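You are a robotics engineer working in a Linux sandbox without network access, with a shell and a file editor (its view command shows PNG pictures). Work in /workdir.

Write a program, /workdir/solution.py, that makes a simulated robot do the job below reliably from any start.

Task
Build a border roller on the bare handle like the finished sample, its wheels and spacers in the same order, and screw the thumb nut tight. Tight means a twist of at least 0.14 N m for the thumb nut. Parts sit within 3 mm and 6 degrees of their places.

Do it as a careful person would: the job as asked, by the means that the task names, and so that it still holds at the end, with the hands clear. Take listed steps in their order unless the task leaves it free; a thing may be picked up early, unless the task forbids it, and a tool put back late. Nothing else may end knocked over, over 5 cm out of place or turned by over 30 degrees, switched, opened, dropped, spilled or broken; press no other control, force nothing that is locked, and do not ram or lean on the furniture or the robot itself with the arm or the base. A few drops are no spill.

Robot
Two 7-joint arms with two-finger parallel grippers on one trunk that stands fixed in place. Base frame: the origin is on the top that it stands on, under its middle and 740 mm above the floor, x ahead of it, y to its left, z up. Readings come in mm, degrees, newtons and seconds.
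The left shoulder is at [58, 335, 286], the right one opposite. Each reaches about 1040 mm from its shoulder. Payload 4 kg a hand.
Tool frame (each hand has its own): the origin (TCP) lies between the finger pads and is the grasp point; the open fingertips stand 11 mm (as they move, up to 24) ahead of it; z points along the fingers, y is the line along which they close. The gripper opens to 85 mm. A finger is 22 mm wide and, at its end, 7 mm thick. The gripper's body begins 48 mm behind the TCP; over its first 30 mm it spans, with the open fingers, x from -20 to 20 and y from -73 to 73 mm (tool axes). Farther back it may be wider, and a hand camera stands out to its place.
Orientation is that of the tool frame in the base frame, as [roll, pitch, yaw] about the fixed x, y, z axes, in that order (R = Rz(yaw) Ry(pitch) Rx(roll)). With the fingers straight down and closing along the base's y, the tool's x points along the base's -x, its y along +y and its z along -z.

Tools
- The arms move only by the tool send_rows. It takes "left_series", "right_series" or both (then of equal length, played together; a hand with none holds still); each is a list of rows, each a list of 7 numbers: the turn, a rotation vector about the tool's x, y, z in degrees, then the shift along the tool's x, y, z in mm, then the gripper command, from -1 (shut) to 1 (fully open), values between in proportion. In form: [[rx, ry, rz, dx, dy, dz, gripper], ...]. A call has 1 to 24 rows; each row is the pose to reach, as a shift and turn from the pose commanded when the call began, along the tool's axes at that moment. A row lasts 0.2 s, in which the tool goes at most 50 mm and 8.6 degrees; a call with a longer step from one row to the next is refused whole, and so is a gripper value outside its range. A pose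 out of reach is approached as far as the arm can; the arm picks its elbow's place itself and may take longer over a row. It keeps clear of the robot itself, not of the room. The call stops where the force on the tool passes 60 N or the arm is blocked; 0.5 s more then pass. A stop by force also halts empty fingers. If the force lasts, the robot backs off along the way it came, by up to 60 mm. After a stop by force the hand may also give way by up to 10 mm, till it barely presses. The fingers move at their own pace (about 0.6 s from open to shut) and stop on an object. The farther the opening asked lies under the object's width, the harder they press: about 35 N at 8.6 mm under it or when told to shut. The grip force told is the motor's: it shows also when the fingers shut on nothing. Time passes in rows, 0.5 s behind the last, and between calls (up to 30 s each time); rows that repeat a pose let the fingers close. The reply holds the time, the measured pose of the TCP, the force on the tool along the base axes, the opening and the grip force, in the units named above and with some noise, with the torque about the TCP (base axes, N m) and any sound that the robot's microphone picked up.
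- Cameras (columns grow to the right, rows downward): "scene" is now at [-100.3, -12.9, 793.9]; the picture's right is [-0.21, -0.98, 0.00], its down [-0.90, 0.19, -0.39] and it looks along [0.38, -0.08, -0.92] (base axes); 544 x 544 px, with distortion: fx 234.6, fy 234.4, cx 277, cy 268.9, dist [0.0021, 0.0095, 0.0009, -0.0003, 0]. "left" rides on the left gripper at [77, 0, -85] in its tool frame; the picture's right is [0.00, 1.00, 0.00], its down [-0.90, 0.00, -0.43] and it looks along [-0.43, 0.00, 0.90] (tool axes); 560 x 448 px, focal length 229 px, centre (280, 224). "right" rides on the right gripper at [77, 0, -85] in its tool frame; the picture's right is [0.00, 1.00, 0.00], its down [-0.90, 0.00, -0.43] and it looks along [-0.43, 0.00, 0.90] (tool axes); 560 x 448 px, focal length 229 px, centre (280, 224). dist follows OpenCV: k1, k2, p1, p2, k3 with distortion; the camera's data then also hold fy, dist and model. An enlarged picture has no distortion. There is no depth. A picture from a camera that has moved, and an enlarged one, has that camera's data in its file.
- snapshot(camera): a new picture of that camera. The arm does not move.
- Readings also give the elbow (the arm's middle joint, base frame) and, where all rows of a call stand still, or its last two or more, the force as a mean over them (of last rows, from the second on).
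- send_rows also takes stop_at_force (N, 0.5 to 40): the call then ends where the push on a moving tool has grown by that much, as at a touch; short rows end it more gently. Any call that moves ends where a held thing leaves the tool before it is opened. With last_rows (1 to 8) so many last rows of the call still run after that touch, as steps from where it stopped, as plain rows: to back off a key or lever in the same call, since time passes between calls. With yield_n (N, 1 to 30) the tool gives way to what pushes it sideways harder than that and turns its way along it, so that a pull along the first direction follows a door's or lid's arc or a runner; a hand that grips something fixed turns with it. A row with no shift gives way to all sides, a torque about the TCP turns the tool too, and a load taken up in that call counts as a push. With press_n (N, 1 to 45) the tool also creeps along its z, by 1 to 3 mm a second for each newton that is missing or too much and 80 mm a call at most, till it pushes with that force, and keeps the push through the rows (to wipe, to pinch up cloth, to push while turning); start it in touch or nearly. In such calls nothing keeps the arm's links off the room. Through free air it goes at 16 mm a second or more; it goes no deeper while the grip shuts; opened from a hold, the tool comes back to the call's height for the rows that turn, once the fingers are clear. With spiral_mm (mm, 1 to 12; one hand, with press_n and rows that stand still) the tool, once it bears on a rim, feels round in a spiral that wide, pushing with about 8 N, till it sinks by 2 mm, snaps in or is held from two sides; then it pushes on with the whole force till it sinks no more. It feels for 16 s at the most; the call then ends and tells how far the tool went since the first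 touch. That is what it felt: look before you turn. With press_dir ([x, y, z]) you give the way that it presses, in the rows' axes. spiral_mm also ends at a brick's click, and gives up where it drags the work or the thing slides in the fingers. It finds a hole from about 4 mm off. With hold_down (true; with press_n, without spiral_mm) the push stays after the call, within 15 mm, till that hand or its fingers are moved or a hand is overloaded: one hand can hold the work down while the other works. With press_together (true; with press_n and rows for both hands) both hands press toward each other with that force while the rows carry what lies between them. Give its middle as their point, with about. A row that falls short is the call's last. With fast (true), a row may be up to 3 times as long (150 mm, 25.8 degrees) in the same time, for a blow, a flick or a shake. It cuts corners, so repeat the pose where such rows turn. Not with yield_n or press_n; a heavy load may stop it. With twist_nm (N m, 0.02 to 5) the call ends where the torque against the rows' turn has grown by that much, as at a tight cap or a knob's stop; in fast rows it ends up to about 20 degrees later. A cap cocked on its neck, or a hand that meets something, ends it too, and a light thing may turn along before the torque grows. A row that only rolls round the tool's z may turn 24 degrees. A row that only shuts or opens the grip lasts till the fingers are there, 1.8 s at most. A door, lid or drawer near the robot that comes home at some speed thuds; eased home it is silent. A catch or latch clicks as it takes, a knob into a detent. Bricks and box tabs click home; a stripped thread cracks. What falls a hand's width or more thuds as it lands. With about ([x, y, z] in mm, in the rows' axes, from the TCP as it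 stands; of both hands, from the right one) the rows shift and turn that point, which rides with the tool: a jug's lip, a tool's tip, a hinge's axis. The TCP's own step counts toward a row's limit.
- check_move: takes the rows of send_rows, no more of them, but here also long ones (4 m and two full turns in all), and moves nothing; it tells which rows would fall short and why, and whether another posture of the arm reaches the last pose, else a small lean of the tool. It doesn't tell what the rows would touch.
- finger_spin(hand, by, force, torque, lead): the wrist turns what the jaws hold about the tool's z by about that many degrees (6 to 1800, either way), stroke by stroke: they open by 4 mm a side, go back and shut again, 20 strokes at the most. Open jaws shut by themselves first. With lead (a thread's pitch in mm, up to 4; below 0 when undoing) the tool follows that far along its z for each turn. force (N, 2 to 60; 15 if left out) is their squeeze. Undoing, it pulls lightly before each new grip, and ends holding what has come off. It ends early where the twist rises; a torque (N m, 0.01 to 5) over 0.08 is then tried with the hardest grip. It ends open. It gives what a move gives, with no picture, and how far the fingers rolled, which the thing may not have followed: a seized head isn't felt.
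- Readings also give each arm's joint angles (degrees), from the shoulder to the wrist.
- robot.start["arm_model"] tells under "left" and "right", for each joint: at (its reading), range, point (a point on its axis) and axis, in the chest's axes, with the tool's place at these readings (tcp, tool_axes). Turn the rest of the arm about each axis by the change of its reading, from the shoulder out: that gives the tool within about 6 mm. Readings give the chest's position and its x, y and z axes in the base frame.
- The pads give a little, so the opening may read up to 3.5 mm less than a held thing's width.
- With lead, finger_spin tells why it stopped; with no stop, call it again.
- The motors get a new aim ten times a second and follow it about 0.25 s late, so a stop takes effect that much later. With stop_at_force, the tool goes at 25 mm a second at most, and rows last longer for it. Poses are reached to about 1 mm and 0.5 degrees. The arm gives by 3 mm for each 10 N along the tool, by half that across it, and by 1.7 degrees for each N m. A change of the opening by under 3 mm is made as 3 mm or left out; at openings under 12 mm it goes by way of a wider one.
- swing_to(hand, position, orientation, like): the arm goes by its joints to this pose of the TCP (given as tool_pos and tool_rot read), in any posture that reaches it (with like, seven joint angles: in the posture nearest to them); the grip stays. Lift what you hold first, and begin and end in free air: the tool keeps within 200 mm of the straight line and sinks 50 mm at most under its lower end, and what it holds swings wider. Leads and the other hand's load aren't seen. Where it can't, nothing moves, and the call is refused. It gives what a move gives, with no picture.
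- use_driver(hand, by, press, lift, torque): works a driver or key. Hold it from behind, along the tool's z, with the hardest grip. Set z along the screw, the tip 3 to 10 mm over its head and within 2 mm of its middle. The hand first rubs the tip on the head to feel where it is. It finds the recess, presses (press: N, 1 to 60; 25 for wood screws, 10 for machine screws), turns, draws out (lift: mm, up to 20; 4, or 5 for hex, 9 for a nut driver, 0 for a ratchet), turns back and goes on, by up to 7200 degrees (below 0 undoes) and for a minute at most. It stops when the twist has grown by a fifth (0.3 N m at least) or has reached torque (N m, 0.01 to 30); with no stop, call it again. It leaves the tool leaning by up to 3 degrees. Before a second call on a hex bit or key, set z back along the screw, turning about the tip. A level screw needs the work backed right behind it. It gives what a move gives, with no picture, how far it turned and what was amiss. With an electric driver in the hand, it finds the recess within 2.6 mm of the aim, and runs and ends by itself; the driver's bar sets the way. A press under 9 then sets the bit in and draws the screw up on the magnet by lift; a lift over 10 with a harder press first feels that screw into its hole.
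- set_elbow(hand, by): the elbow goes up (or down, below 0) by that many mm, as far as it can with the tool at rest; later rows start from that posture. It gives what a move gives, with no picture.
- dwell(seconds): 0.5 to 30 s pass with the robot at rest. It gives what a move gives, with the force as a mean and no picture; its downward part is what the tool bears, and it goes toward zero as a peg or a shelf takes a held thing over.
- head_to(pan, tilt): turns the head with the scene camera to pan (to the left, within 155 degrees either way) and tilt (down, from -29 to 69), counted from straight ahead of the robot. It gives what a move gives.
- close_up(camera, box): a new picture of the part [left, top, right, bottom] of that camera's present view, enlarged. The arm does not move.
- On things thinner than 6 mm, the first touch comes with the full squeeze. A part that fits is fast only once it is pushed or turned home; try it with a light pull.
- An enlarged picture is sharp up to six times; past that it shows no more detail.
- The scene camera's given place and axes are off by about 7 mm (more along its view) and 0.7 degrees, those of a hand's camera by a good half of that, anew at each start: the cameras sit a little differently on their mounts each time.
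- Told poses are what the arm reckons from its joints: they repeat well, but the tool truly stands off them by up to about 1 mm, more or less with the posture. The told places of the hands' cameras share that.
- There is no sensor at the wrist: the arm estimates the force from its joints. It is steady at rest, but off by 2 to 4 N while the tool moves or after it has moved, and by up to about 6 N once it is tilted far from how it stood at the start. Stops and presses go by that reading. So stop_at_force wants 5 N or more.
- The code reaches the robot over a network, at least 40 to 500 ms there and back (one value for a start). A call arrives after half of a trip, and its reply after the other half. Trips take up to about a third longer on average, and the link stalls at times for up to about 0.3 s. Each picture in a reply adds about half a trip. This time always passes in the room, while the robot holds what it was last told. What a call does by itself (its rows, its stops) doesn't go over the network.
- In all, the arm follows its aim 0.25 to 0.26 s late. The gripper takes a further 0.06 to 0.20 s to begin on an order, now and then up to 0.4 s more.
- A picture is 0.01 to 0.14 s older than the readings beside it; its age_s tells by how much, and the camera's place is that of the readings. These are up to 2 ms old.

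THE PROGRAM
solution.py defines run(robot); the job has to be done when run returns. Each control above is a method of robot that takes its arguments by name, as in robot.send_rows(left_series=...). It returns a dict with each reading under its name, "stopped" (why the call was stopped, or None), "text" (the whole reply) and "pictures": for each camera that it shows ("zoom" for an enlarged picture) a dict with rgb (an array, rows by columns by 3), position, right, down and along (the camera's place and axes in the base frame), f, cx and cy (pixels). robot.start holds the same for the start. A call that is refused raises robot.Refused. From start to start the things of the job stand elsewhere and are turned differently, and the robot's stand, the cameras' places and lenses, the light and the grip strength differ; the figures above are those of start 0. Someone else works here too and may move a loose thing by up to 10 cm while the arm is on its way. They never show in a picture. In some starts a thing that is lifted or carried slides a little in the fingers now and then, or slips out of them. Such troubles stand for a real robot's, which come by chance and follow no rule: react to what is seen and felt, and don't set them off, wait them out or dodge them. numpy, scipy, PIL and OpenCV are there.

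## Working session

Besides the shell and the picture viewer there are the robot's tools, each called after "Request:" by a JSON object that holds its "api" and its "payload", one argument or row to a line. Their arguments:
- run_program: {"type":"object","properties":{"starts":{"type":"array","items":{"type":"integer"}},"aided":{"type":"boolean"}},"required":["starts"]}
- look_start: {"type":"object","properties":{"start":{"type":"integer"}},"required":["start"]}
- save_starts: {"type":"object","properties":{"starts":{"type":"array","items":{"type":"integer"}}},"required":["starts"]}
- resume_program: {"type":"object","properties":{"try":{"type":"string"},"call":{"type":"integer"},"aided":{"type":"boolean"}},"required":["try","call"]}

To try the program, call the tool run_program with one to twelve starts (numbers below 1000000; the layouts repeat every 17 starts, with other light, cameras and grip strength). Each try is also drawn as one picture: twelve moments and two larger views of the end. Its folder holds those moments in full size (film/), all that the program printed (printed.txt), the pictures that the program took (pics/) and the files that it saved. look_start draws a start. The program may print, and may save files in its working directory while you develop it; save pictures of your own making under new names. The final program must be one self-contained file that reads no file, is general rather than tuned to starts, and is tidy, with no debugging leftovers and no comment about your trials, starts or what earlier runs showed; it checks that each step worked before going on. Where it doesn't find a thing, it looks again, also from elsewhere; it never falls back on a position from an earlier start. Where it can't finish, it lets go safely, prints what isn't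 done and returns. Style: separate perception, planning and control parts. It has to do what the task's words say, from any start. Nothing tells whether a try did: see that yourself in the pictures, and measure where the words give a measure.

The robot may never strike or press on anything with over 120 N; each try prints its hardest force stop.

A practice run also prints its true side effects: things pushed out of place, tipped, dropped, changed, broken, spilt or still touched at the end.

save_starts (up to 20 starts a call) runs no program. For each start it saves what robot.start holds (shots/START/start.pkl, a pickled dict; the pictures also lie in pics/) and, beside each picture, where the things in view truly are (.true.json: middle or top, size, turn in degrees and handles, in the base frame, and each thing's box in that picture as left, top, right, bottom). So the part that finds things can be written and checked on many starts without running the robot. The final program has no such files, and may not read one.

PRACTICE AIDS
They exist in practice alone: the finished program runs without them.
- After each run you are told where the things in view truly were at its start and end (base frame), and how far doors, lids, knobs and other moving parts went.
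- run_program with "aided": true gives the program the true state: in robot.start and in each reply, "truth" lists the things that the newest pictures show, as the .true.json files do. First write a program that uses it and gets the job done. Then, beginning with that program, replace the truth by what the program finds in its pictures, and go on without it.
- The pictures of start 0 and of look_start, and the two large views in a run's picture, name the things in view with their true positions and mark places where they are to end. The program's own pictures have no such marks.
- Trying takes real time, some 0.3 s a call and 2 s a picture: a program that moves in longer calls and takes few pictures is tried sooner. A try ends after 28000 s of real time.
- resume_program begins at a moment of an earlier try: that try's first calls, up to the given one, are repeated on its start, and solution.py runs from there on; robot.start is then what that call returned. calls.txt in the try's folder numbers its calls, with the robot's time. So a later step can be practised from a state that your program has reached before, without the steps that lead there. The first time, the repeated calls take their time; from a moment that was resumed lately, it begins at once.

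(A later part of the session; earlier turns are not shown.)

```bash
cd /workdir && sed -n 370,440p runs/031_start141/log.txt | cut -c1-260; ls runs/031_start141; ls runs/031_start141/film
```

```text
spindle [0.48, 0.31, 0.31, 0.3, 0.3, 0.34, 0.35, 0.35] [354.85  50.95  92.61] 0.6 26.7
# 235 close_up left seat
seat thumb nut None
option 0.3 [ 359.28 -116.82   28.43] lean 0 yaw -33 open 47
# 236 386.4 send_rows left  [359.1, -117.2, 126.8] [179.9, -0.1, 146.7] F [0.6, 0.5, -0.3] T [-0.07, 0.13, 0.02] w 84.6 0.0 q [32, 49, -46, 81, 37, 66, 130] 
# 237 close_up left again thumb nut
again thumb nut (0.88, array([ 357.99, -116.34,    0.  ]), 0.0, 12.4)
option 0.0 [ 357.99 -116.34   29.93] lean 0 yaw -33 open 47
# 238 388.9 send_rows left  [357.6, -116.3, 69.5] [179.9, -0.1, 147.3] F [0.7, 0.4, -0.4] T [-0.17, 0.21, 0.07] w 46.8 0.0 q [33, 54, -43, 84, 40, 59, 126] 
# 239 close_up left again thumb nut
again thumb nut (0.91, array([ 358.5 , -116.26,    0.54]), 0.1, 12.5)
# 240 390.0 send_rows left  [358.3, -116.2, 52.1] [180.0, 0.1, 147.4] F [-0.4, 1.6, -0.5] T [-0.4, 0.05, 0.07] w 46.8 0.1 q [33, 55, -42, 85, 42, 56, 126] 
# 241 391.6 send_rows left {'stop_at_force': 7.0} [358.6, -116.3, 29.7] [180.0, 0.1, 147.3] F [0.4, 0.8, 0.3] T [-0.25, 0.15, 0.14] w 46.8 0.1 q [34, 57, -41, 86, 43, 54, 125] 
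# 242 393.1 send_rows left  [358.8, -116.5, 31.4] [179.9, 0.3, 147.4] F [2.4, 1.0, 1.7] T [-0.24, 0.18, -0.07] w 28.9 40.5 q [34, 56, -41, 86, 43, 54, 124] 
# 243 394.1 send_rows left  [358.7, -116.0, 61.3] [-180.0, 0.1, 147.4] F [1.2, -0.1, -3.6] T [-0.1, 0.1, 0.07] w 28.9 40.8 q [33, 54, -43, 85, 41, 57, 126] 
option 0.1 [355.26  50.77 137.48] lean 0 yaw -18 open 45
# 244 396.9 send_rows left  [354.7, 51.2, 146.5] [179.9, 0.0, 161.5] F [-0.7, 0.6, -0.8] T [-0.13, -0.17, 0.09] w 28.9 40.9 q [11, 33, -48, 107, 30, 54, 126] 
option 7.2 [231.03  20.47  36.07] lean 20 yaw 14 open 48
# 245 401.5 send_rows right  [215.9, 16.4, 73.1] [180.0, 20.2, -166.1] F [0.5, -0.8, 0.6] T [0.06, -0.09, -0.05] w 48.0 0.1 q [52, 36, -40, 127, 73, 44, 45] 
# 246 402.3 send_rows right  [222.9, 17.8, 57.2] [180.0, 20.2, -166.2] F [0.1, 0.1, 0.6] T [-0.16, -0.13, 0.01] w 48.0 0.0 q [52, 38, -38, 127, 77, 42, 42] 
# 247 403.9 send_rows right {'stop_at_force': 7.0} [230.7, 19.9, 35.7] [179.9, 19.7, -166.2] F [-0.1, 0.4, 0.3] T [-0.11, -0.12, 0.04] w 48.0 0.1 q [52, 42, -36, 127, 82, 41, 39] 
# 248 405.4 send_rows right  [231.1, 19.7, 36.7] [180.0, 19.7, -166.0] F [0.0, -1.8, -0.3] T [0.17, -0.15, 0.02] w 30.0 39.9 q [52, 42, -36, 127, 82, 41, 39] 
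# 249 406.4 send_rows left  [400.7, 35.2, 146.0] [179.9, 0.3, 161.5] F [0.7, 2.3, -1.3] T [-0.34, 0.08, 0.01] w 28.9 40.7 q [12, 38, -46, 99, 32, 57, 129] 
# 250 close_up left spindle
spindle [0.56] [354.96  51.83  92.58] 0.54 6.0
# 251 close_up left held thumb nut
held 0.9 [ 1.38  1.08 30.41] [ -0.11   0.93 -57.29] was [ 0.55 -0.02 30.86] [ -0.18   0.11 -57.3 ]
# 252 408.4 send_rows left  [355.5, 49.6, 134.3] [179.3, 0.2, 161.6] F [0.8, 0.7, -0.4] T [-0.05, 0.1, -0.03] w 28.9 41.6 q [12, 34, -46, 108, 32, 52, 124] 
# 253 410.5 send_rows left {'stop_at_force': 5} [355.3, 49.9, 129.7] [179.3, 0.2, 161.6] F [-0.2, 1.8, -2.4] T [-0.11, 0.05, 0.0] w 28.9 40.5 q [13, 35, -46, 108, 32, 52, 124] stopped in row 8 (left hand): the force on the tool changed by as much as was asked;
nut above home [-0.41 -0.01  8.72]
# 254 411.2 send_rows left  [355.5, 50.0, 147.3] [179.4, 0.3, 161.6] F [0.9, -0.3, -2.4] T [0.09, 0.17, -0.08] w 28.9 40.6 q [11, 33, -48, 107, 31, 54, 125] 
# 255 412.2 send_rows left  [401.2, 36.5, 146.7] [179.9, 0.2, 161.6] F [-0.1, 1.1, -3.5] T [-0.24, 0.11, 0.06] w 28.9 40.8 q [11, 38, -46, 99, 32, 58, 129] 
# 256 close_up left spindle
spindle [0.59] [355.11  52.15  92.64] 0.4 6.1
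# 257 close_up left held thumb nut
held 0.9 [ 0.93  1.01 31.04] [ -0.01   0.81 -57.29] was [ 1.38  1.08 30.41] [ -0.11   0.93 -57.29]
# 258 414.2 send_rows left  [356.2, 50.9, 135.0] [178.7, 0.0, 161.7] F [1.3, 0.3, -1.1] T [-0.08, 0.07, 0.09] w 28.9 41.1 q [13, 34, -46, 107, 32, 53, 124] 
# 259 416.5 send_rows left {'stop_at_force': 5} [355.3, 50.8, 128.4] [178.8, 0.0, 161.7] F [-2.0, 3.0, -1.6] T [-0.29, 0.19, 0.06] w 28.9 40.9 q [13, 35, -46, 108, 33, 52, 123] stopped in row 9 (left hand): the force on the tool changed by as much as was asked
nut above home [-0.23  0.31  6.73]
# 260 435.3 finger_spin left {'by': 720.0, 'lead': 1.0, 'torque': 0.18} [356.3, 49.0, 127.2] [-179.7, 1.2, -78.5] F [1.7, -2.3, -0.4] T [0.26, 0.29, -0.07] w 0.0 31.6 q [33, 28, -15, 108, 11, 46, 24] fingers rolled: 60.0 | strokes: 1 | stopped: the grip shut o
# 261 436.1 send_rows left  [356.1, 48.9, 141.6] [-179.6, 1.1, -78.5] F [-0.4, 0.7, -3.7] T [-0.17, 0.03, -0.08] w 0.0 31.6 q [33, 27, -16, 107, 11, 48, 25] 
# 262 437.4 send_rows left  [355.1, 52.3, 144.9] [-179.9, -0.1, -78.6] F [-0.5, -0.5, -2.0] T [-0.04, -0.09, -0.04] w 85.0 0.1 q [31, 26, -16, 108, 10, 48, 26] 
# 263 close_up left spindle
spindle [0.49, 0.34, 0.34, 0.34, 0.35, 0.35, 0.35, 0.34] [354.51  53.01  92.62] 0.67 28.5
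# 264 close_up left seat
seat thumb nut None
TROUBLE the thumb nut is not on the axle
# 265 442.8 send_rows right  [230.9, 20.0, 36.6] [-180.0, 19.7, -165.8] F [0.4, -0.4, 1.0] T [0.06, 0.01, 0.03] w 48.4 0.1 q [52, 42, -36, 127, 82, 41, 39] 
# 266 443.8 send_rows right  [216.0, 15.5, 79.4] [179.9, 19.8, -165.8] F [0.0, 0.4, -0.2] T [0.03, -0.15, -0.04] w 48.4 0.0 q [50, 35, -41, 127, 72, 43, 48] 
# 267 448.1 send_rows right  [380.4, -469.7, 300.3] [-180.0, 0.1, 120.2] F [-0.3, -0.2, 0.0] T [0.1, -0.05, -0.07] w 48.0 0.0 q [-31, 7, -8, 100, 1, 73, 143] 
# 268 451.1 send_rows left  [538.1, 277.4, 299.5] [179.9, 0.1, -134.9] F [-0.5, 0.0, -0.2] T [-0.2, -0.13, -0.06] w 85.0 0.0 q [-10, 27, -27, 76, 12, 80, 119] 
# 269 close_up left survey
# 270 452.9 send_rows left  [428.5, 166.9, 300.1] [179.9, 0.2, -134.9] F [2.4, 1.2, -0.6] T [-0.2, 0.32, 0.04] w 85.0 0.0 q [0, 16, -31, 91, 9, 75, 102] 
# 271 close_up left survey
# 272 454.8 send_rows left  [318.9, 57.3, 300.6] [179.9, 0.2, -134.9] F [0.2, 0.8, 0.0] T [-0.17, 0.16, -0.1] w 85.0 0.2 q [17, 14, -37, 95, 8, 74, 80] 
# 273 close_up left survey
# 274 456.7 send_rows left  [209.2, -51.7, 300.6] [179.9, 0.1, -134.8] F [0.3, 1.7, 0.0] T [-0.42, 0.12, -0.05] w 85.0 0.0 q [39, 19, -41, 89, 13, 76, 54] 
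# 275 close_up left survey
# 276 458.6 send_rows left  [100.3, -161.2, 301.2] [-179.9, 0.0, -134.9] F [1.4, 0.3, -1.0] T [-0.14, 0.08, 0.07] w 85.0 0.1 q [63, 31, -40, 73, 19, 83, 34] 
# 277 close_up left survey
stock 
   sample 0.82 [407.2 189.2  56.5] t0 y45 None 
   handle 0.75 [354.4  52.8  61. ] t0 y-166 None 
   thumb nut 0.82 [400.5  49.3  15. ] t180 y39 [125.5 101.5  30. ]
# 278 490.7 send_rows left  [354.2, 52.3, 144.7] [180.0, -0.2, -135.0] F [-0.6, 0.0, -1.0] T [-0.11, -0.03, 0.03] w 85.0 0.1 q [18, 29, -36, 108, 22, 50, 71] 
# 279 close_up left spindle
spindle [0.6, 0.42, 0.42, 0.42, 0.43, 0.43, 0.43, 0.43] [354.    53.14  93.02] 0.44 -10.9
# 280 close_up left seat
seat thumb nut None
option 74.2 [413.74  55.16  31.48] lean 50 yaw 24 open 47
# 281 497.7 send_rows left  [441.6, 67.2, 130.2] [-179.7, -50.1, -156.1] F [0.0, 2.1, -0.9] T [-0.34, 0.2, 0.2] w 85.0 0.0 q [-5, 69, -51, 64, 6, 92, 121] 
calls.txt
film
film.png
log.txt
pics
printed.txt
solution.py
z0003.pkl
z0005.pkl
z0007.pkl
z0009.pkl
z0011.pkl
z0013.pkl
z0015.pkl
z0017.pkl
z0019.pkl
z0021.pkl
z0023.pkl
z0025.pkl
z0027.pkl
z0029.pkl
z0037.pkl
z0039.pkl
z0041.pkl
z0043.pkl
z0045.pkl
z0047.pkl
z0059.pkl
z0061.pkl
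z0062.pkl
z0064.pkl
z0066.pkl
z0072.pkl
z0073.pkl
z0080.pkl
z0081.pkl
z0083.pkl
z0084.pkl
z0086.pkl
z0088.pkl
z0094.pkl
z0095.pkl
z0102.pkl
z0103.pkl
z0105.pkl
z0106.pkl
z0108.pkl
z0110.pkl
z0117.pkl
z0119.pkl
z0121.pkl
z0123.pkl
z0125.pkl
z0127.pkl
z0128.pkl
z0130.pkl
z0132.pkl
z0138.pkl
z0139.pkl
z0145.pkl
z0146.pkl
z0148.pkl
z0149.pkl
z0151.pkl
z0153.pkl
z0159.pkl
z0160.pkl
z0166.pkl
z0167.pkl
z0169.pkl
z0170.pkl
z0172.pkl
z0174.pkl
z0180.pkl
z0181.pkl
z0187.pkl
z0188.pkl
z0190.pkl
z0191.pkl
z0193.pkl
z0195.pkl
z0201.pkl
z0202.pkl
z0208.pkl
z0209.pkl
z0211.pkl
z0212.pkl
z0214.pkl
z0216.pkl
z0224.pkl
z0225.pkl
z0231.pkl
z0232.pkl
z0234.pkl
z0235.pkl
z0237.pkl
z0239.pkl
z0250.pkl
z0251.pkl
z0256.pkl
z0257.pkl
z0263.pkl
z0264.pkl
z0269.pkl
z0271.pkl
z0273.pkl
z0275.pkl
z0277.pkl
z0279.pkl
z0280.pkl
z0282.pkl
z0284.pkl
z0289.pkl
z0297.pkl
z0299.pkl
z0304.pkl
z0310.pkl
z0312.pkl
z0323.pkl
z0324.pkl
z0330.pkl
z0331.pkl
z0341.pkl
z0342.pkl
00_0s.png
01_29s.png
02_68s.png
03_105s.png
04_132s.png
05_167s.png
06_232s.png
07_287s.png
08_355s.png
09_441s.png
10_579s.png
11_789s.png
```

```bash
cd /workdir && cat src/60_job.py
```

```text
# ----------------------------------------------------------------------------
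# The job
# ----------------------------------------------------------------------------

HOLDER_REST = Pose((380, -470, 300), tool_facing(-UP, -60))
BUILDER_REST = Pose((380, 400, 300), tool_facing(-UP, 60))
TWISTS = (0.3, 0.23, 0.18)     # N m; a lesser one serves if the fingers slip first
PITCH = 1.0
SEAT_TOLERANCE = 2.5
ATTEMPTS = 8
SETBACKS = (Trouble, ValueError, cv2.error)    # a fit may also break down on a poor picture


class Crowded(Trouble):
    """A hand has no room to work."""


def same_part(thing, wanted):
    if thing.kind is not wanted.kind:
        return False
    return thing.kind is not WHEEL or abs(wrap(hue(thing.colour) - hue(wanted.colour))) < 35


class Job:
    """The left hand builds; the right hand holds the handle while the nut is tightened."""

    def __init__(self, robot):
        self.rig = Rig(robot)
        self.hand, self.holder = self.rig.left, self.rig.right
        self.board = self.sample = self.handle = None
        self.loose = []     # the parts that lie about
        self.fitted = []    # the kinds of those on the axle, from the bottom up
        self.to_fit = []    # the parts that are still to go on, in their order
        self.key = 0.0      # how the core is turned
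        self.cramped = False    # whether the handle's place has proved too tight
        self.chosen = []    # the tool poses chosen in the present attempt
        self.doubted = []   # the last of those, for each attempt at the present step that has failed

    def things(self, but=None):
        return [thing for thing in (self.sample, self.handle, *self.loose) if thing and thing is not but]

    def loose_part(self, wanted):
        return best_of(thing for thing in self.loose if same_part(thing, wanted))

    # Looking round

    def look(self, point, half):
        view = self.hand.look(point, half)
        view.board = self.board
        return view

    def find_board(self):
        for pan, tilt in ((0, 62), (15, 55), (-15, 55)):
            self.board = find_board(self.rig.look_ahead(pan, tilt))
            if self.board:
                return
            self.hand.travel(BUILDER_REST)
        raise Trouble('the parts board is not in sight')

    def overviews(self, shift=0.0, inward=30.0):
        views = []
        self.hand.opening = FULL_OPENING
        for u in np.linspace(300, -320, 5):
            middle = self.board.to_world([u + shift, inward, 10])
            self.hand.travel(aiming(middle, (20, 0, 290), tool_facing(-UP, self.board.yaw)))
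            self.rig.tag = 'survey'  # DBG
            views.append(self.look(middle, 145))
        return views

    def calibrate(self):
        """Learns how the camera sits on the hand, by looking at the sample's nut from all round."""
        top = self.sample.pose.along(SAMPLE.height).p
        sightings, miss = [], np.inf
        for yaw, offset in ((90, (40, 80, 190)), (0, (15, 0, 45)), (90, (15, 0, 45)), (180, (15, 0, 45)),
                            (270, (15, 0, 45)), (225, (-20, -80, 150))):
            self.hand.travel(aiming(top, offset, tool_facing(-UP, yaw)))
            self.rig.tag = 'calib'  # DBG
            view = self.look(top - 8 * UP, 38)
            seen = locate(view, SAMPLE, [Pose(top).along(-SAMPLE.height)], 20)
            if seen:
                sightings.append((view.told, view.camera.to_local(seen.pose.along(SAMPLE.height).p)))
                self.hand.mount, top, miss = solve_mount(sightings, BOARD_TOP + SAMPLE.height)
        log('mount', len(sightings), self.hand.mount.p, Rotation.from_matrix(self.hand.mount.R).as_rotvec(degrees=True), top, miss)  # DBG
        if len(sightings) < 5 or miss > 1.0:
            self.hand.mount = Pose()
            raise Trouble('the views of the sample do not agree')
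        self.sample.pose = Pose(top, self.sample.pose.upright().R).along(-SAMPLE.height)

    def read_sample(self):
        middle = self.sample.pose.along(45).p
        views = []
        for aside in (0, 50, -50):
            yaw = bearing(middle - self.board.p) + aside
            self.hand.travel(aiming(middle, (-40, 0, 150), tool_facing(heading(yaw) * 0.6 - UP, yaw)))
            self.rig.tag = 'order'  # DBG
            views.append(self.look(middle, 60))
            stack = read_stack(views, self.sample.pose)
            if stack:
                return stack
        raise Trouble('the order of the sample cannot be made out')

    def study(self):
        """Finds the board, the sample and the loose things, and reads the order of the parts."""
        self.holder.travel(HOLDER_REST)
        self.find_board()
        views = self.overviews()
        self.sample = find_roller(views, SAMPLE) or find_roller(self.overviews(shift=75), SAMPLE)
        if self.sample is None:
            raise Trouble('the sample is not in sight')
        self.calibrate()
        stack = self.read_sample()
        for view in views:
            view.camera = view.told @ self.hand.mount
        self.board = refine(views, BOARD, self.board, windows=(12, 6, 3, 1.5), slack=(30, 0.1, 0.1))[1]
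        log('board', self.board.p, self.board.yaw)  # DBG
        for view in views:
            view.board = self.board
        self.to_fit = [Thing(CORE, None), *stack, Thing(COLLAR, None), Thing(NUT, None)]
        self.take_stock(views)

    def find_handle(self, views):
        """The handle with the fitted parts, and perhaps with the next one; or None."""
        stacks = [self.fitted] + [[*self.fitted, part.kind] for part in self.to_fit[:1]]
        found = best_of(find_roller(views, roller(stack), [self.sample]) for stack in stacks)
        if found or not self.handle:
            return found
        return best_of(locate_again(view, self.handle, 12) for view in views    # a part may hide its foot
                       if view.contains(view.project(self.handle.pose.p)))

    def take_stock(self, views):
        self.handle = self.find_handle(views)
        self.loose = []
        self.loose = find_parts(views, self.things())
        wanted = self.to_fit[0]
        if wanted.kind in SIDE_VIEWS and not self.loose_part(wanted):
            self.loose += filter(None, [best_of(find_lying(view, wanted.kind, self.things()) for view in views)])
        if not self.loose_part(wanted):    # it may rest on something
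            self.loose += find_parts(views, self.things(), floor=BOARD_TOP + GRIP_BOX[1][2])
        log('stock', *[f'\n   {t.kind.name} {t.score:.2f} {t.middle.round(1)} t{t.pose.tilt:.0f} y{t.pose.yaw:.0f} {t.colour}' for t in self.things()])  # DBG

    def search(self, found, what):
        """Looks over the table, from one place after another, till found() gives something."""
        for shift, inward in ((0, 30), (75, 30), (-40, 90)):
            if found():
                break
            self.take_stock(self.overviews(shift, inward))
        if not found():
            raise Trouble(f'the {what} is nowhere in sight')
        return found()

    def look_again(self, thing, reach):
        """Brings a thing's pose up to date; returns by how much it has changed."""
        kind = thing.kind
        self.rig.tag = 'again ' + kind.name  # DBG
        if kind.has_grip:
            view = self.look(thing.pose.to_world([35, 0, 35]), 80 + reach)
        else:
            view = self.look(thing.middle, max(kind.rim[1], kind.height / 2) + 6 + reach)
        seen = locate_again(view, thing, reach)
        log('again', kind.name, seen and (round(seen.score, 2), seen.pose.p, round(seen.pose.tilt, 1), round(seen.pose.yaw, 1)))  # DBG
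        if seen is None or not (kind.has_grip or same_part(seen, thing)):
            raise Trouble(f'the {kind.name} is not where it was')
        change = np.linalg.norm(seen.middle - thing.middle) + angle_between(seen.pose.axis, thing.pose.axis) / 2
        thing.pose = seen.pose
        return change

    # Taking and putting

    def best(self, options, hand, width, but=None, reserved=Obstacles()):
        option = choose(wary(options, self.doubted), hand, width, ground(self.board), bulk(self.things(but)),
                        hand.surroundings + reserved)
        if option is None:
            raise Crowded(f'the {hand.name} hand has no room to work')
        log('option', round(option.cost, 1), option.pose.p, 'lean', round(180 - option.pose.tilt), 'yaw', round(wrap(option.pose.yaw + 180 - 135) + 135), 'open', option.opening)  # DBG
        self.chosen.append(option.pose)
        return option

    def best_grasp(self, thing):
        options = in_sight(grasps(thing, ground(self.board)), self.hand.eye, thing, bulk(self.things(but=thing)))
        return self.best(options, self.hand, thing.kind.width)

    def go_and_see(self, thing):
        """Takes a nearer look at a thing: on the way to a grasp, or from above if no grasp is clear yet."""
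        hand = self.hand
        try:
            way = self.best_grasp(thing)
        except Crowded:
            way = self.best(lookouts(thing), hand, FULL_OPENING)
        hand.opening = FULL_OPENING
        hand.travel(lifted(way.entry, hand.spheres, CROSSING_HEIGHT), then=[way.entry, way.pose])
        self.look_again(thing, 20)

    def approach(self, thing):
        """Brings the open hand to just short of a thing that it has looked at there; returns the grasp."""
        hand = self.hand
        self.go_and_see(thing)
        if thing.kind.has_grip:
            grasp = self.best_grasp(thing)
            hand.opening = grasp.opening
            hand.travel(grasp.entry, then=[grasp.pose])
            return grasp
        for _ in range(3):
            grasp = self.best_grasp(thing)
            hand.opening = grasp.opening
            if hand.miss(grasp.entry) > 8:
                hand.travel(grasp.entry, then=[grasp.pose], height=CROSSING_HEIGHT - 10)
            before = thing.pose
            if self.look_again(thing, 10) < 4:
                grasp.pose = followed(grasp.pose, before, thing)
                return grasp
        raise Trouble(f'the {thing.kind.name} does not keep still')

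    def close_on(self, hand, grasp, kind):
        """Takes the open fingers to a grasp, feeling their way, and shuts them."""
        hand.go(grasp.pose.along(-22))
        hand.move(grasp.pose, step=5, stop_at_force=TOUCH)
        if hand.miss(grasp.pose) > 3.0:
            raise Trouble(f'the fingers met something on the way to the {kind.name}')
        hand.grip(0)
        if not -4 < hand.width - kind.width < 4:
            hand.grip(grasp.opening)
            raise Trouble(f'the fingers missed the {kind.name}')

    def pick(self, thing):
        hand = self.hand
        self.close_on(hand, self.approach(thing), thing.kind)
        hand.load = Thing(thing.kind, hand.pose.inverse() @ thing.facing(-hand.pose.axis), colour=thing.colour)
        if thing in self.loose:
            self.loose.remove(thing)
        hand.go(hand.aim.shifted(12 * UP), hand.aim.shifted(32 * UP))

    def look_in_hand(self):
        hand, load = self.hand, self.hand.load
        expected = hand.pose @ load.pose
        self.rig.tag = 'held ' + load.kind.name  # DBG
        view = self.look(expected.along(load.kind.height / 2).p, max(load.kind.rim[1], load.kind.height / 2) + 10)
        view.blockers = hand.fingers(load.kind.width)
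        hand.check_load()
        score, pose = locate_held(view, load.kind, expected)
        log('held', round(score, 2), (hand.pose.inverse() @ pose).p, (hand.pose.inverse() @ pose).axis * 57.3, 'was', load.pose.p, load.pose.axis * 57.3)  # DBG
        if score < 0.52:
            raise Trouble(f'the {load.kind.name} cannot be made out between the fingers')
        load.pose = hand.pose.inverse() @ pose

    def put_down(self, places):
        """Sets the load down at the best of these (cost, pose) and lets go; returns it."""
        hand, load = self.hand, self.hand.load
        options = []
        for cost, pose in places:
            resting = pose @ load.pose.inverse()
            tool = released(resting, load.kind.width, ground(self.board), gap=0.2)
            drop = (tool.p - resting.p)[2]
            options.append(Option(cost + 2 * drop, tool, tool.shifted(25 * UP), load.kind.width + 16))
        choice = self.best(options, hand, load.kind.width, but=self.handle if load.kind.has_grip else None)
        hand.travel(choice.entry, then=[choice.pose])
        hand.move(choice.pose.shifted(-1.5 * UP), step=2, stop_at_force=TOUCH)
        hand.check_load()
        hand.let_go()
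        hand.go(hand.aim.along(-25))
        return Thing(load.kind, choice.pose @ load.pose, colour=load.colour)

    def set_aside(self):
        """Stands the part in the hand on a free place on the board; returns it."""
        hand = self.hand
        places = part_places(self.board, hand.load, hand.pose.p, bulk(self.things()), hand.linkage.shoulder)
        self.loose.append(self.put_down(places))
        return self.loose[-1]

    def places_for_handle(self, away=0.0):
        others = bulk(self.things(but=self.handle))
        return handle_places(self.board, self.handle, others, self.holder.linkage.shoulder, away)

    def settle_handle(self):
        """Sees to it that the handle lies where both hands have room to work on it."""
        self.search(lambda: self.handle, 'handle')
        lies_well = partial(handle_lies_well, self.board, shoulder=self.holder.linkage.shoulder,
                            slack=4 * bool(self.fitted))
        if self.cramped or not lies_well(self.handle.pose):
            places = self.places_for_handle(away=60 * self.cramped)
            self.cramped = False
            if not places:
                raise Trouble('there is no room for the handle')
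            self.pick(self.handle)
            self.handle = self.put_down(places)
            self.hand.opening = FULL_OPENING
            self.hand.rise()
            self.look_again(self.handle, 20)
        if not lies_well(self.handle.pose):
            raise Trouble('the handle does not lie well')

    # Stacking

    def spindle(self, extra=None):
        """Brings the handle's place and the core's turn up to date; returns whether the axle's top was made out."""
        hand = self.hand
        self.rig.tag = 'spindle'  # DBG
        view = self.look(self.axle().along(75 if self.fitted else 55).p, 30)
        if hand.load:
            view.blockers = [(hand.load.kind.shape, hand.pose @ hand.load.pose)]
        seen = locate_spindle(view, self.axle(), self.fitted, extra)
        if seen:
            self.key = seen.yaw
            self.handle.pose = Pose(seen.p, self.handle.pose.upright().R)
        return seen is not None

    def axle(self):
        """The pose of the axle's foot, turned like the core."""
        return Pose(self.handle.pose.p).spun(self.key)

    def seat(self, kind):
        """Where a part of this kind is to sit next."""
        return self.axle().along(seats([*self.fitted, kind])[-1])

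    def way_on(self):
        """Tool poses that lead the load to its seat: beside the axle, where the camera sees both; over it; down."""
        hand, load = self.hand, self.hand.load
        kind = load.kind
        tools = [self.seat(kind).spun(a) @ load.pose.inverse() for a in range(0, 360, 60 if kind in KEYED else 20)]
        tools = [released(tool, kind.width, bulk([self.handle])) for tool in tools]
        options = [Option(0, tool, tool.shifted(40 * UP), kind.width + 16) for tool in tools]
        choice = self.best(options, hand, kind.width, but=self.handle)
        above = lifted(choice.pose, hand.spheres, CROSSING_HEIGHT)
        return above.shifted(-48 * heading(above.yaw)), above, choice.pose

    def line_up(self):
        """Brings the load exactly over the axle; returns the tool's pose with the load on its seat."""
        hand, load = self.hand, self.hand.load
        kind = load.kind
        if not self.spindle():
            raise Trouble('the handle is not where it was')
        self.look_in_hand()
        if not holds_well(load):
            raise Trouble(f'the {kind.name} has shifted in the fingers')
        spin = (hand.pose @ load.pose).upright().yaw - self.key
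        home = self.seat(kind).spun(spin - wrap(spin, 60) if kind in KEYED else spin) @ load.pose.inverse()
        to_tip = self.axle().p[2] + AXLE_TIP - self.seat(kind).p[2]
        hand.go(home.shifted((to_tip + 9) * UP), home.shifted((to_tip + 4) * UP))
        return home

    def slide_on(self):
        """Lowers the load over the axle and lets it go at its seat."""
        hand, kind = self.hand, self.hand.load.kind
        beside, above, down = self.way_on()
        hand.travel(beside, then=[above, down])
        goal = released(self.line_up(), kind.width, bulk([self.handle]))
        for attempt in range(4):
            if attempt < 3:
                hand.move(goal, step=3, stop_at_force=TOUCH)
            else:
                hand.move(hand.aim.shifted(5 * UP))
                hand.move(hand.aim, press_n=8, spiral_mm=2, press_dir=(hand.aim.R.T @ -UP).tolist())
            hand.check_load()
            log('short', hand.pose.p[2] - goal.p[2])  # DBG
            if hand.pose.p[2] < goal.p[2] + (6.5 if attempt else 2):
                return hand.let_go()
        raise Trouble(f'the {kind.name} does not slide on')

    def start_nut(self):
        """Sets the nut on the axle's tip and turns it till the thread holds it."""
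        hand = self.hand
        beside, above, down = self.way_on()
        hand.travel(above, then=[beside, down])
        self.hold_handle()
        for _ in range(3):
            hand.go(beside)
            home = self.line_up()
            hand.move(home, step=1, stop_at_force=5)
            hand.check_load()
            log('nut above home', hand.pose.p - home.p)  # DBG
            if hand.pose.p[2] - home.p[2] < AXLE_TIP - seats([NUT])[0] - 0.5:
                hand.spin(720, PITCH, TWISTS[-1])
                return hand.unwind()
            hand.rise()
        raise Trouble('the nut misses the thread')

    def on_axle(self, wanted):
        """Looks down the axle; returns the wanted part if it is on there, else None."""
        hand, kind = self.hand, wanted.kind
        hand.rise()
        hand.opening = FULL_OPENING
        hand.travel(aiming(self.axle().along(AXLE_TIP).p, (0, 0, 45), tool_facing(-UP, hand.pose.yaw + 180)))
        in_place = self.spindle(extra=kind)
        self.handle.kind = roller(self.fitted)
        seat = self.seat(kind)
        self.rig.tag = 'seat'  # DBG
        view = self.look(seat.along(max(kind.height, 70 - seat.p[2])).p, 50)
        view.blockers = [(self.handle.kind.shape, self.axle())]
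        part = locate_on_axle(view, kind, self.axle(), seats([*self.fitted, kind])[-1])
        log('seat', kind.name, part and (round(part.score, 2), part.pose.p - seat.p, round(part.pose.tilt, 1)))  # DBG
        if not (in_place or part):
            raise Trouble('the handle is not where it was')
        return part if part and same_part(part, wanted) else None

    def gap(self, part):
        """How far a part on the axle is from its seat."""
        return abs(part.pose.p[2] - self.seat(part.kind).p[2])

    def push_home(self, part):
        """Presses a part that hangs on the axle down with the fingertips."""
        hand, opening = self.hand, 22 if part.kind in KEYED else 12
        hand.grip(opening)
        tool = aiming(self.seat(part.kind).along(part.kind.height).p, (0, 0, fingertip(opening)), hand.aim.R)
        hand.go(lifted(tool, hand.spheres, CROSSING_HEIGHT - 10))
        hand.move(tool.shifted(-2 * UP), step=3, stop_at_force=2 * TOUCH)

    def fetch(self, wanted):
        """Takes the wanted part into the hand, in a way that suits the axle."""
        part = self.search(lambda: self.handle and self.loose_part(wanted), wanted.kind.name)
        for _ in range(5):
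            self.pick(part)
            if holds_well(self.hand.load):
                return
            self.look_in_hand()
            part = self.set_aside()
        raise Trouble(f'the {wanted.kind.name} cannot be taken squarely')

    def put_on(self, wanted):
        """Sees to it that a part is on the axle; returns it as it is seen there."""
        self.settle_handle()
        part = self.on_axle(wanted)
        if part is None:
            self.fetch(wanted)
            if wanted.kind is NUT:
                self.start_nut()
            else:
                self.slide_on()
            part = self.on_axle(wanted)
        if part is None:
            raise Trouble(f'the {wanted.kind.name} is not on the axle')
        return part

    def fit(self, wanted):
        """Gets a part onto its seat."""
        part = self.put_on(wanted)
        if self.gap(part) > SEAT_TOLERANCE:
            self.push_home(part)
            part = self.put_on(wanted)
        if self.gap(part) > SEAT_TOLERANCE:
            self.pick(part)
            raise Trouble(f'the {part.kind.name} got caught on the axle')
        self.fitted.append(part.kind)
        self.handle.kind = roller(self.fitted)

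    # Tightening

    def hold_handle(self):
        holder, handle = self.holder, self.handle
        if holder.opening == 0:
            return
        hold = self.best(holds(handle, ground(self.board)), holder, handle.kind.width, reserved=sweep(handle))
        holder.opening = hold.opening
        holder.travel(hold.entry, then=[hold.pose])
        self.close_on(holder, hold, handle.kind)

    def release_handle(self):
        holder = self.holder
        if holder.opening == 0:
            holder.grip(holder.width + 18)
        if holder.pose.p[2] < CROSSING_HEIGHT:
            holder.move(holder.aim.along(-45))
        if holder.miss(HOLDER_REST) > 10:
            holder.travel(HOLDER_REST)

    def tighten(self, wanted):
        """Runs the nut down, and twists it till it stays put under a twist well over the one asked for."""
        hand = self.hand
        nut = self.put_on(wanted)
        self.hold_handle()
        twists = list(TWISTS)
        for _ in range(6):
            twist = twists.pop(0) if self.gap(nut) < SEAT_TOLERANCE else twists[0]
            grasp = min(grasps(Thing(NUT, nut.pose.upright()), Obstacles()),
                        key=lambda option: option.cost + hand.pose.angle_to(option.pose) / 120)
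            hand.opening = grasp.opening
            hand.go(grasp.entry)
            self.close_on(hand, grasp, NUT)
            resisted = hand.spin(360 * (self.gap(nut) / PITCH + 1.5), PITCH, twist) and hand.spin(45, PITCH, twist)
            hand.unwind()
            nut = self.on_axle(wanted)
            if nut is None or not twists:
                break
            if resisted and self.gap(nut) < SEAT_TOLERANCE:
                return
        raise Trouble('the nut does not get tight')

    # The whole

    def get_rid_of_load(self):
        hand = self.hand
        if hand.load.kind.has_grip:
            self.handle = self.put_down(self.places_for_handle())
        else:
            self.rig.tag = 'glance'  # DBG
            self.handle = self.find_handle([self.look(self.axle().p, 200)]) or self.handle
            self.set_aside()

    def free_hands(self):
        """Leaves both hands empty and over the things on the table."""
        hand = self.hand
        hand.rise()
        self.release_handle()
        if hand.has_load:
            self.get_rid_of_load()
        hand.load = None
        hand.rise()

    def persist(self, step, *arguments):
        """Carries out a step; after any trouble it frees the hands, looks round afresh and tries again."""
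        self.chosen, self.doubted = [], []
        for attempt in range(ATTEMPTS):
            try:
                if attempt:
                    self.free_hands()
                if attempt and self.handle:
                    self.take_stock(self.overviews(shift=75 * (attempt % 3 == 0)))
                return step(*arguments)
            except SETBACKS as trouble:
                log('TROUBLE', trouble)  # DBG
                if attempt == ATTEMPTS - 1:
                    raise
                print(f'Trying again: {trouble}.')
                self.cramped = isinstance(trouble, Crowded) and attempt > 0
                self.chosen, self.doubted = [], [*self.doubted, self.chosen[-2:]]

    def build(self):
        self.persist(self.study)
        while self.to_fit:
            self.persist(self.tighten if self.to_fit[0].kind is NUT else self.fit, self.to_fit[0])
            self.to_fit.pop(0)

    def withdraw(self):
        """Lets go safely and takes the hands clear of the work, as far as that can be done."""
        with suppress(*SETBACKS):
            self.free_hands()
        with suppress(*SETBACKS):
            if self.hand.has_load:
                self.hand.lower_and_let_go()
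            self.hand.travel(BUILDER_REST)
        with suppress(*SETBACKS):
            self.release_handle()


def run(robot):
    job = Job(robot)
    try:
        job.build()
        print('The roller is built like the sample, and its thumb nut is tight.')
    except SETBACKS as trouble:
        parts = ', '.join(part.kind.name for part in job.to_fit) or 'all parts'
        print(f'Giving up: {trouble}. Not done: fitting {parts}; tightening the thumb nut.')
    finally:
        job.withdraw()
```

```bash
cd /workdir && grep -h -A1 "nut above home" runs/02[6-9]_*/log.txt runs/03*_*/log.txt | grep "above home" | awk '{print $NF}' | tr -d ']' | sort -n | tr '\n' ' '; echo; grep -n "AXLE_TIP\b" src/*.py | head; sed -n 1,125p src/22_parts.py; grep -c "" runs/031_start145/log.txt; cat runs/031_start145/printed.txt
```

```text
      4.52 5.09 5.39 5.45 5.64 5.65 5.71 5.76 5.78 5.81 5.88 5.88 5.95 6.02 6.03 6.09 6.09 6.11 6.14 6.29 6.35 6.42 6.44 6.44 6.45 6.48 6.49 6.55 6.56 6.61 6.62 6.63 6.68 6.73 6.75 6.77 6.82 6.82 6.86 6.92 6.93 6.96 6.97 6.99 7.05 7.06 7.11 7.98 8.72 10.64 
src/22_parts.py:41:AXLE_TIP = 92.0
src/22_parts.py:51:AXLE = Shape(rims=[(3.8, 21.9, 0, 1.0), (8.3, 8.9, 0, 0.5), (81.8, 4, 0, 1.0), (AXLE_TIP - 1, 3, 0, 1.5),
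src/22_parts.py:52:                   (AXLE_TIP, 2, 0, 2.0)],
src/22_parts.py:53:             walls=[(9, 81.8, 4, 0, 0.4), (83, AXLE_TIP - 1, 3, 0, 1.5)],
src/22_parts.py:54:             solids=[(0, 8.3, 8.9, 0, -1, 0), (8, 81.8, 4, 0, -1, 0), (81, AXLE_TIP - 1, 3, 0, -1, 0)])
src/22_parts.py:118:    drums = [(0, CORE_SEAT, 22), (0, AXLE_TIP, 4)]
src/22_parts.py:120:    drums += [(CORE_TOP, AXLE_TIP + NUT.height, 15)] * (COLLAR in kinds)    # the nut may be on
src/32_things.py:273:    guesses = [axle.along(z).spun(a) for z in np.arange(seat, AXLE_TIP, 1.5) for a in np.arange(0, kind.period, 10)]
src/60_job.py:336:        to_tip = self.axle().p[2] + AXLE_TIP - self.seat(kind).p[2]
src/60_job.py:370:            if hand.pose.p[2] - home.p[2] < AXLE_TIP - seats([NUT])[0] - 0.5:
def outline_of(corners, weight):
    return [(a, b, weight) for a, b in zip(corners, np.roll(corners, -1, 0))]


def rectangle(low, high, z, weight):
    return outline_of([(low[0], low[1], z), (high[0], low[1], z), (high[0], high[1], z), (low[0], high[1], z)], weight)


def keyed_ring(radius, height, underside):
    """A chamfered ring with a chamfered six-sided bore."""
    return Shape(
        rims=[(height, radius - 0.6, 0, 0.5), (height - 0.6, radius, 0, 1.0), (0.6, radius, 0, underside),
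              (height, 10.8, 6, 1.5), (height - 1.2, 9.55, 6, 1.5), (1.2, 9.55, 6, 0.7)],
        solids=[(0.6, height - 0.6, radius, 0, 10.6, 6), (1.2, height - 1.2, 12, 0, 9.55, 6),
                (0, height, radius - 0.6, 0, 10.8, 6)])


@dataclass(frozen=True, eq=False)
class Kind:
    """A sort of thing. Its frame has z along its axis, from its underside."""
    name: str
    shape: Shape
    drums: tuple               # its bulk, as cylinders (z0, z1, radius)
    rim: tuple                 # the circle by which it is spotted: (z, radius)
    face: tuple = None         # a circle that shows its colour: (z, radius)
    period: float = 1          # the turn after which it looks the same
    width: float = 0           # between the fingers
    flats: bool = False        # the fingers have to meet its flats
    has_grip: bool = False     # a wooden grip runs along its x
    least_fit: float = 0.52    # the share of its edges that a picture has to show

    @property
    def height(self):
        return max(z1 for _, z1, _ in self.drums)


BOARD_TOP = 8.0
BOARD_HALF = np.array([330.0, 105.0])
GRIP_BOX = (np.array([50.0, -15.0, 0.0]), np.array([150.0, 15.0, 20.0]))
TANG_BOX = (np.array([12.0, -11.0, 0.0]), np.array([50.0, 11.0, 5.0]))
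AXLE_TIP = 92.0
CORE_SEAT = 8.6
CORE_LENGTH = 64.6
CORE_TOP = CORE_SEAT + CORE_LENGTH
FLANGE = 4.0
BOSS = 4.0

BOARD = Shape(lines=rectangle(-BOARD_HALF, BOARD_HALF, BOARD_TOP, 1.0) + rectangle(-BOARD_HALF, BOARD_HALF, 0, 0.5),
              boxes=[((*-BOARD_HALF, 0), (*BOARD_HALF, BOARD_TOP))], spacing=4.0)
FINGER = Shape(lines=[((0, 0, 0), (0, 0, -38), 1.0)], boxes=[((-12, -4, -60), (12, 4, 0))])
AXLE = Shape(rims=[(3.8, 21.9, 0, 1.0), (8.3, 8.9, 0, 0.5), (81.8, 4, 0, 1.0), (AXLE_TIP - 1, 3, 0, 1.5),
                   (AXLE_TIP, 2, 0, 2.0)],
             walls=[(9, 81.8, 4, 0, 0.4), (83, AXLE_TIP - 1, 3, 0, 1.5)],
             solids=[(0, 8.3, 8.9, 0, -1, 0), (8, 81.8, 4, 0, -1, 0), (81, AXLE_TIP - 1, 3, 0, -1, 0)])

WHEEL = Kind('wheel', keyed_ring(26.0, 14.0, 0.15), ((0, 14, 27.2),), rim=(14, 26), face=(14, 21), period=60, width=53)
SPACER = Kind('spacer', keyed_ring(16.95, 9.0, 0.6), ((0, 9, 17),), rim=(9, 17), face=(9, 13.8), period=60, width=34)
COLLAR = Kind('end collar',
              Shape(rims=[(9, 17.95, 0, 1.0), (9, 4.35, 0, 2.0), (0, 17.95, 0, 0.6)],
                    solids=[(0, 9, 17.95, 0, 4.35, 0)]),
              ((0, 9, 18),), rim=(9, 18), face=(9, 11), width=36, least_fit=0.62)
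NUT = Kind('thumb nut',
           Shape(rims=[(14, 15, 12, 1.0), (14, 3.25, 0, 2.0), (BOSS, 15, 12, 0.6), (BOSS, 8, 0, 0.5),
                       (0, 8, 0, 1.0), (0, 3.25, 0, 2.0)],
                 walls=[(BOSS, 14, 14.9, 0, 0.6), (0, BOSS, 8, 0, 0.6)],
                 solids=[(BOSS, 14, 15, 12, 3.25, 0), (0, BOSS + 1, 8, 0, 3.25, 0)]),
           ((0, 14, 15),), rim=(14, 15), face=(9, 9), period=30, width=29, flats=True, least_fit=0.6)
CORE = Kind('core',
            Shape(rims=[(CORE_LENGTH, 9.25, 6, 1.5), (CORE_LENGTH, 4.35, 0, 1.5), (FLANGE, 18, 0, 1.0), (0, 18, 0, 0.6),
                        (0, 4.35, 0, 1.0), (FLANGE, 9.25, 6, 0.3)],
                  walls=[(FLANGE, CORE_LENGTH, 9.25, 6, 0.3)],
                  solids=[(0, FLANGE, 18, 0, 4.35, 0), (3, CORE_LENGTH, 9.25, 6, 4.35, 0)]),
            ((0, FLANGE, 18), (0, CORE_LENGTH, 9.3)), rim=(FLANGE, 18), face=(CORE_LENGTH, 6.3), period=60, width=16,
            flats=True, least_fit=0.6)
SAMPLE = Kind('sample',
              Shape(rims=[(97, 15, 12, 1.5), (97, 3.25, 0, 2.0), (87, 15, 12, 0.5), (82.4, 17.95, 0, 0.7),
                          (73.4, 17.95, 0, 0.7), (72.4, 26, 0, 0.4)],
                    solids=[(87, 97, 15, 12, 3.25, 0), (73.4, 82.4, 17.95, 0, -1, 0)]),
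              ((0, 73, 27.2), (0, 97, 18)), rim=(97, 15), face=(97, 9), period=30, has_grip=True)
PARTS = (CORE, WHEEL, SPACER, COLLAR, NUT)
KEYED = (WHEEL, SPACER)
RINGS = (*KEYED, COLLAR)


def ring_on_edge(kind):
    """The outer edges of a ring."""
    radius, height = kind.rim[1], kind.height
    return Shape(rims=[(height - 0.3, radius, 0, 1.0), (0.3, radius, 0, 1.0)], walls=[(0, height, radius, 0, 6.0)],
                 solids=[(0.3, height - 0.3, radius, 0, -1, 0)])


SIDE_VIEWS = {    # the edges that mark out a part that has fallen over
    CORE: Shape(rims=[(CORE_LENGTH, 9.25, 6, 1.0), (FLANGE, 18, 0, 0.7), (0, 18, 0, 0.7)],
                walls=[(FLANGE, CORE_LENGTH, 9.25, 6, 1.0)], solids=CORE.shape.solids),
    NUT: Shape(rims=[(14, 15, 12, 1.0), (BOSS, 15, 12, 0.6), (0, 8, 0, 1.5)],
               walls=[(BOSS, 14, 15, 0, 4.0), (0, BOSS, 8, 0, 4.0)], solids=NUT.shape.solids),
    **{kind: ring_on_edge(kind) for kind in RINGS}}


def on_its_side(kind, yaw):
    """The axes of a part that lies with its top toward yaw; the core's top end drops to the ground."""
    return turn(UP, yaw) @ turn((0, 1, 0), 98 if kind is CORE else 90)


def seats(kinds):
    """The height above the handle's underside at which each of these parts sits, when stacked in turn."""
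    heights, z = [], CORE_SEAT
    for kind in kinds:
        z = {COLLAR: CORE_TOP, NUT: SAMPLE.height - NUT.height}.get(kind, z)
        heights.append(z)
        z += FLANGE if kind is CORE else kind.height + 0.1
    return heights


def roller(kinds, above=-1.0, gap=0.0):
    """The handle with these parts on it, the last a gap over its seat; its shape has the edges above a height."""
    layers = [(kind, z + gap * (i == len(kinds) - 1)) for i, (kind, z) in enumerate(zip(kinds, seats(kinds)))]
    drums = [(0, CORE_SEAT, 22), (0, AXLE_TIP, 4)]
    drums += [(z + z0, z + z1, radius) for kind, z in layers for z0, z1, radius in kind.drums]
    drums += [(CORE_TOP, AXLE_TIP + NUT.height, 15)] * (COLLAR in kinds)    # the nut may be on
    rim = max([(3.8, 22)] + [(z + kind.rim[0], kind.rim[1]) for kind, z in layers if kind is WHEEL])
    shape = Shape.stacked([(AXLE, 0)] + [(kind.shape, z) for kind, z in layers], above)
    return Kind('handle', shape, tuple(drums), rim, period=60 if kinds else 1, width=30, has_grip=True, least_fit=0.38)


483
The roller is built like the sample, and its thumb nut is tight.
```

```bash
cd /workdir && cat src/50_control.py
```

```text
# ----------------------------------------------------------------------------
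# Control
# ----------------------------------------------------------------------------

SWING_SAG = 50.0
LOAD_SAG = 8.0     # a load may slide down in the fingers
TOUCH = 7.0        # N


class Trouble(Exception):
    """A step did not work out."""


class Rig:
    """The robot, its two hands and its latest readings."""

    def __init__(self, robot):
        self.robot, self.readings = robot, robot.start
        self.left, self.right = Hand(self, 'left'), Hand(self, 'right')

    def call(self, control, **arguments):
        try:
            reply = getattr(self.robot, control)(**arguments)
        except self.robot.Refused as refusal:
            raise Trouble(f'{control} was refused: {refusal}') from None
        if 'left_tool_pos' in reply:
            self.readings = reply
        return reply

    def close_up(self, camera, box, mount=Pose()):
        box = [int(round(x)) for x in box]
        return View(self.call('close_up', camera=camera, box=box)['pictures']['zoom'], mount)

    def look_ahead(self, pan, tilt):
        self.call('head_to', pan=pan, tilt=tilt)
        size = np.array(self.robot.start['pictures']['scene']['rgb'].shape[1::-1])
        return self.close_up('scene', [*(0.2 * size), *(0.8 * size)])


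class Hand:
    """One arm with its gripper and its camera."""

    def __init__(self, rig, name):
        self.rig, self.name = rig, name
        self.linkage = Linkage(rig.robot.start, name)
        self.aim = self.pose
        self.opening = FULL_OPENING
        self.load = None    # the held thing, with its pose in the tool frame
        self.mount = Pose()
        self._lens = View(rig.robot.start['pictures'][name])
        self._eye = self.pose.inverse() @ self._lens.told

    def _read(self, what):
        return self.rig.readings[f'{self.name}_{what}']

    @property
    def pose(self):
        rotation = Rotation.from_euler('xyz', self._read('tool_rot'), degrees=True)
        return Pose(self._read('tool_pos'), rotation.as_matrix())

    @property
    def joints(self):
        return np.array(self._read('joint angles'), float)

    @property
    def width(self):
        return float(self._read('grip_width'))

    @property
    def eye(self):
        """The camera's pose in the tool frame."""
        return self._eye @ self.mount

    @property
    def surroundings(self):
        """The rest of the robot."""
        other = self.rig.right if self is self.rig.left else self.rig.left
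        return TRUNK + other.linkage.bulk(other.joints)

    @property
    def spheres(self):
        balls = hand_spheres(min(self.width, FULL_OPENING))
        return np.vstack([balls, load_spheres(self.load.kind, self.load.pose)]) if self.load else balls

    def _send(self, poses, **options):
        """Plays the poses as rows; returns why the hand stopped early, or None."""
        steps = [self.aim.inverse() @ pose for pose in poses]
        rows = [[*Rotation.from_matrix(step.R).as_rotvec(degrees=True), *step.p, 2 * self.opening / FULL_OPENING - 1]
                for step in steps]
        stopped = self.rig.call('send_rows', **{f'{self.name}_series': np.array(rows).tolist()}, **options)['stopped']
        # The joints stick and slip round their aim, so a small miss is only partly believed.
        astray = stopped or 'press_n' in options or self.miss(poses[-1]) > 2.5
        self.aim = self.pose if astray else poses[-1].toward(self.pose, 0.3)
        return stopped

    def use(self, control, **arguments):
        """Runs one of the robot's own motions; returns its reply."""
        reply = self.rig.call(control, hand=self.name, **arguments)
        self.aim = self.pose
        return reply

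    def move(self, *waypoints, step=45.0, **options):
        """Goes straight through the waypoints; returns why it stopped early, or None."""
        path = straight_path([self.aim, *waypoints], step)
        for first in range(0, len(path), 24):
            stopped = self._send(path[first:first + 24], **options)
            if stopped:
                return stopped
        return None

    def go(self, *waypoints, step=45.0):
        """Moves through free air, and makes sure that the hand got there."""
        for attempt in range(3):
            stopped = self.move(*waypoints[-1 if attempt else 0:], step=step)
            self.check_load()
            if stopped and (self.load or 'left the tool' not in stopped):    # one loss may be told twice
                raise Trouble(f'the {self.name} hand was {stopped}')
            if self.miss(waypoints[-1]) < 2.5:
                return
        raise Trouble(f'the {self.name} hand fell short of its goal')

    def miss(self, goal):
        """How far the hand is from a pose, in mm; a degree counts as one."""
        return max(np.linalg.norm(self.pose.p - goal.p), self.pose.angle_to(goal))

    def grip(self, opening):
        self.opening = float(np.clip(opening, 0, FULL_OPENING))
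        self._send([self.aim] * 3)

    @property
    def has_load(self):
        return self.load is not None and self.width > self.load.kind.width - 6

    def check_load(self):
        if self.load and not self.has_load:
            lost, self.load = self.load, None
            raise Trouble(f'the {lost.kind.name} slipped out of the fingers')

    def let_go(self):
        self.grip(self.load.kind.width + 16)
        self.load = None

    def lower_and_let_go(self):
        """Feels straight down till the load rests on something, and leaves it there."""
        self.move(self.aim.shifted(-self.aim.p[2] * UP), step=5, stop_at_force=TOUCH)
        self.let_go()

    def rise(self):
        """Goes straight up, to above the things on the table."""
        above = lifted(self.aim, self.spheres, CROSSING_HEIGHT)
        if self.miss(above) > 3:
            self.go(above, step=20)

    def unwind(self):
        """Rises, and rolls the wrist back from the end of its range."""
        self.rise()
        wound = self.joints[6] - np.clip(self.joints[6], -120, 120)
        if wound:
            self.go(self.aim.spun(-wound * self.linkage.roll_sense))

    def spin(self, degrees, pitch, torque):
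        """Screws what is between the fingers clockwise and ends open; returns whether it resisted with this torque."""
        self.load = None
        for _ in range(8):
            reply = self.use('finger_spin', by=float(np.clip(degrees, 20, 1800)), lead=pitch, torque=torque)
            self.opening = self.width
            degrees -= reply.get('fingers rolled', 0)
            if reply['stopped'] or degrees < 20:
                break
        return 'twist' in (reply['stopped'] or '')

    def route(self, goal, then=(), height=CROSSING_HEIGHT):
        """A path of rows to the goal that suits the arm, also for the poses that come after; or None."""
        balls, surroundings = self.spheres, self.surroundings
        least = min(12.0, surroundings.clearance([self.pose, goal], balls).min() - 1)
        for path in routes(self.pose, goal, balls, height + LOAD_SAG * bool(self.load)):
            if surroundings.clearance(path, balls).min() > least:
                track = self.linkage.follow(self.joints, path + straight_path([goal, *then]))
                if track is not None and np.isfinite(self.linkage.strain(track, surroundings)).all():
                    return path
        return None

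    def way_up(self, pose):
        """Waypoints from a pose up to where the hand is free to swing, with its fingers down."""
        level = Pose(pose.p, shortest_turn(pose.axis, -UP) @ pose.R)
        return [lifted(pose, self.spheres, CROSSING_HEIGHT + LOAD_SAG),
                lifted(level, self.spheres, CROSSING_HEIGHT + SWING_SAG)]

    def swing_posture(self, goal, then=()):
        """The joint angles over the goal that lead on to the best posture for the last pose; or None."""
        way = [*then[::-1], goal, *self.way_up(goal)]
        joints, _ = self.linkage.postures(way[:1], self.surroundings)
        track = self.linkage.follow(joints[0], straight_path(way))
        if track is None or not np.isfinite(self.linkage.strain(track, self.surroundings)).all():
            return None
        return np.degrees(track[-1]).tolist()

    def swing(self, goal, then=()):
        """Goes by the joints to over the goal; returns the way down."""
        posture, (low, high) = self.swing_posture(goal, then), self.way_up(goal)
        if posture is None:
            raise Trouble(f'the {self.name} hand cannot reach {np.round(goal.p)}')
        self.move(*self.way_up(self.pose))
        self.use('swing_to', position=high.p.tolist(), like=posture,
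                 orientation=Rotation.from_matrix(high.R).as_euler('xyz', degrees=True).tolist())
        self.check_load()
        return [low, goal]

    def can_travel(self, goal, then=()):
        return bool(self.swing_posture(goal, then) or self.route(goal, then))

    def travel(self, goal, then=(), height=CROSSING_HEIGHT):
        """Takes the hand over the things on the table to a pose, ready to go on through the poses in then."""
        self.go(*(self.route(goal, then, height) or self.swing(goal, then)))

    def fingers(self, width):
        """(shape, pose) of the two fingers as they hold a thing of this width."""
        return [(FINGER, self.pose @ Pose((0, side * (width / 2 + 3.5), fingertip(self.width)))) for side in (-1, 1)]

    def look(self, point, half):
        """An enlarged picture that reaches half (mm) round the point."""
        lens = self._lens
        lens.camera = self.pose @ self.eye
        reach = np.clip(half * lens.scale(point) / lens.size[1], 1 / 13, 1 / 2) * lens.size
        middle = np.clip(lens.project(point) + 0.5, reach, lens.size - reach)
        return self.rig.close_up(self.name, [*(middle - reach), *(middle + reach)], self.mount)
```

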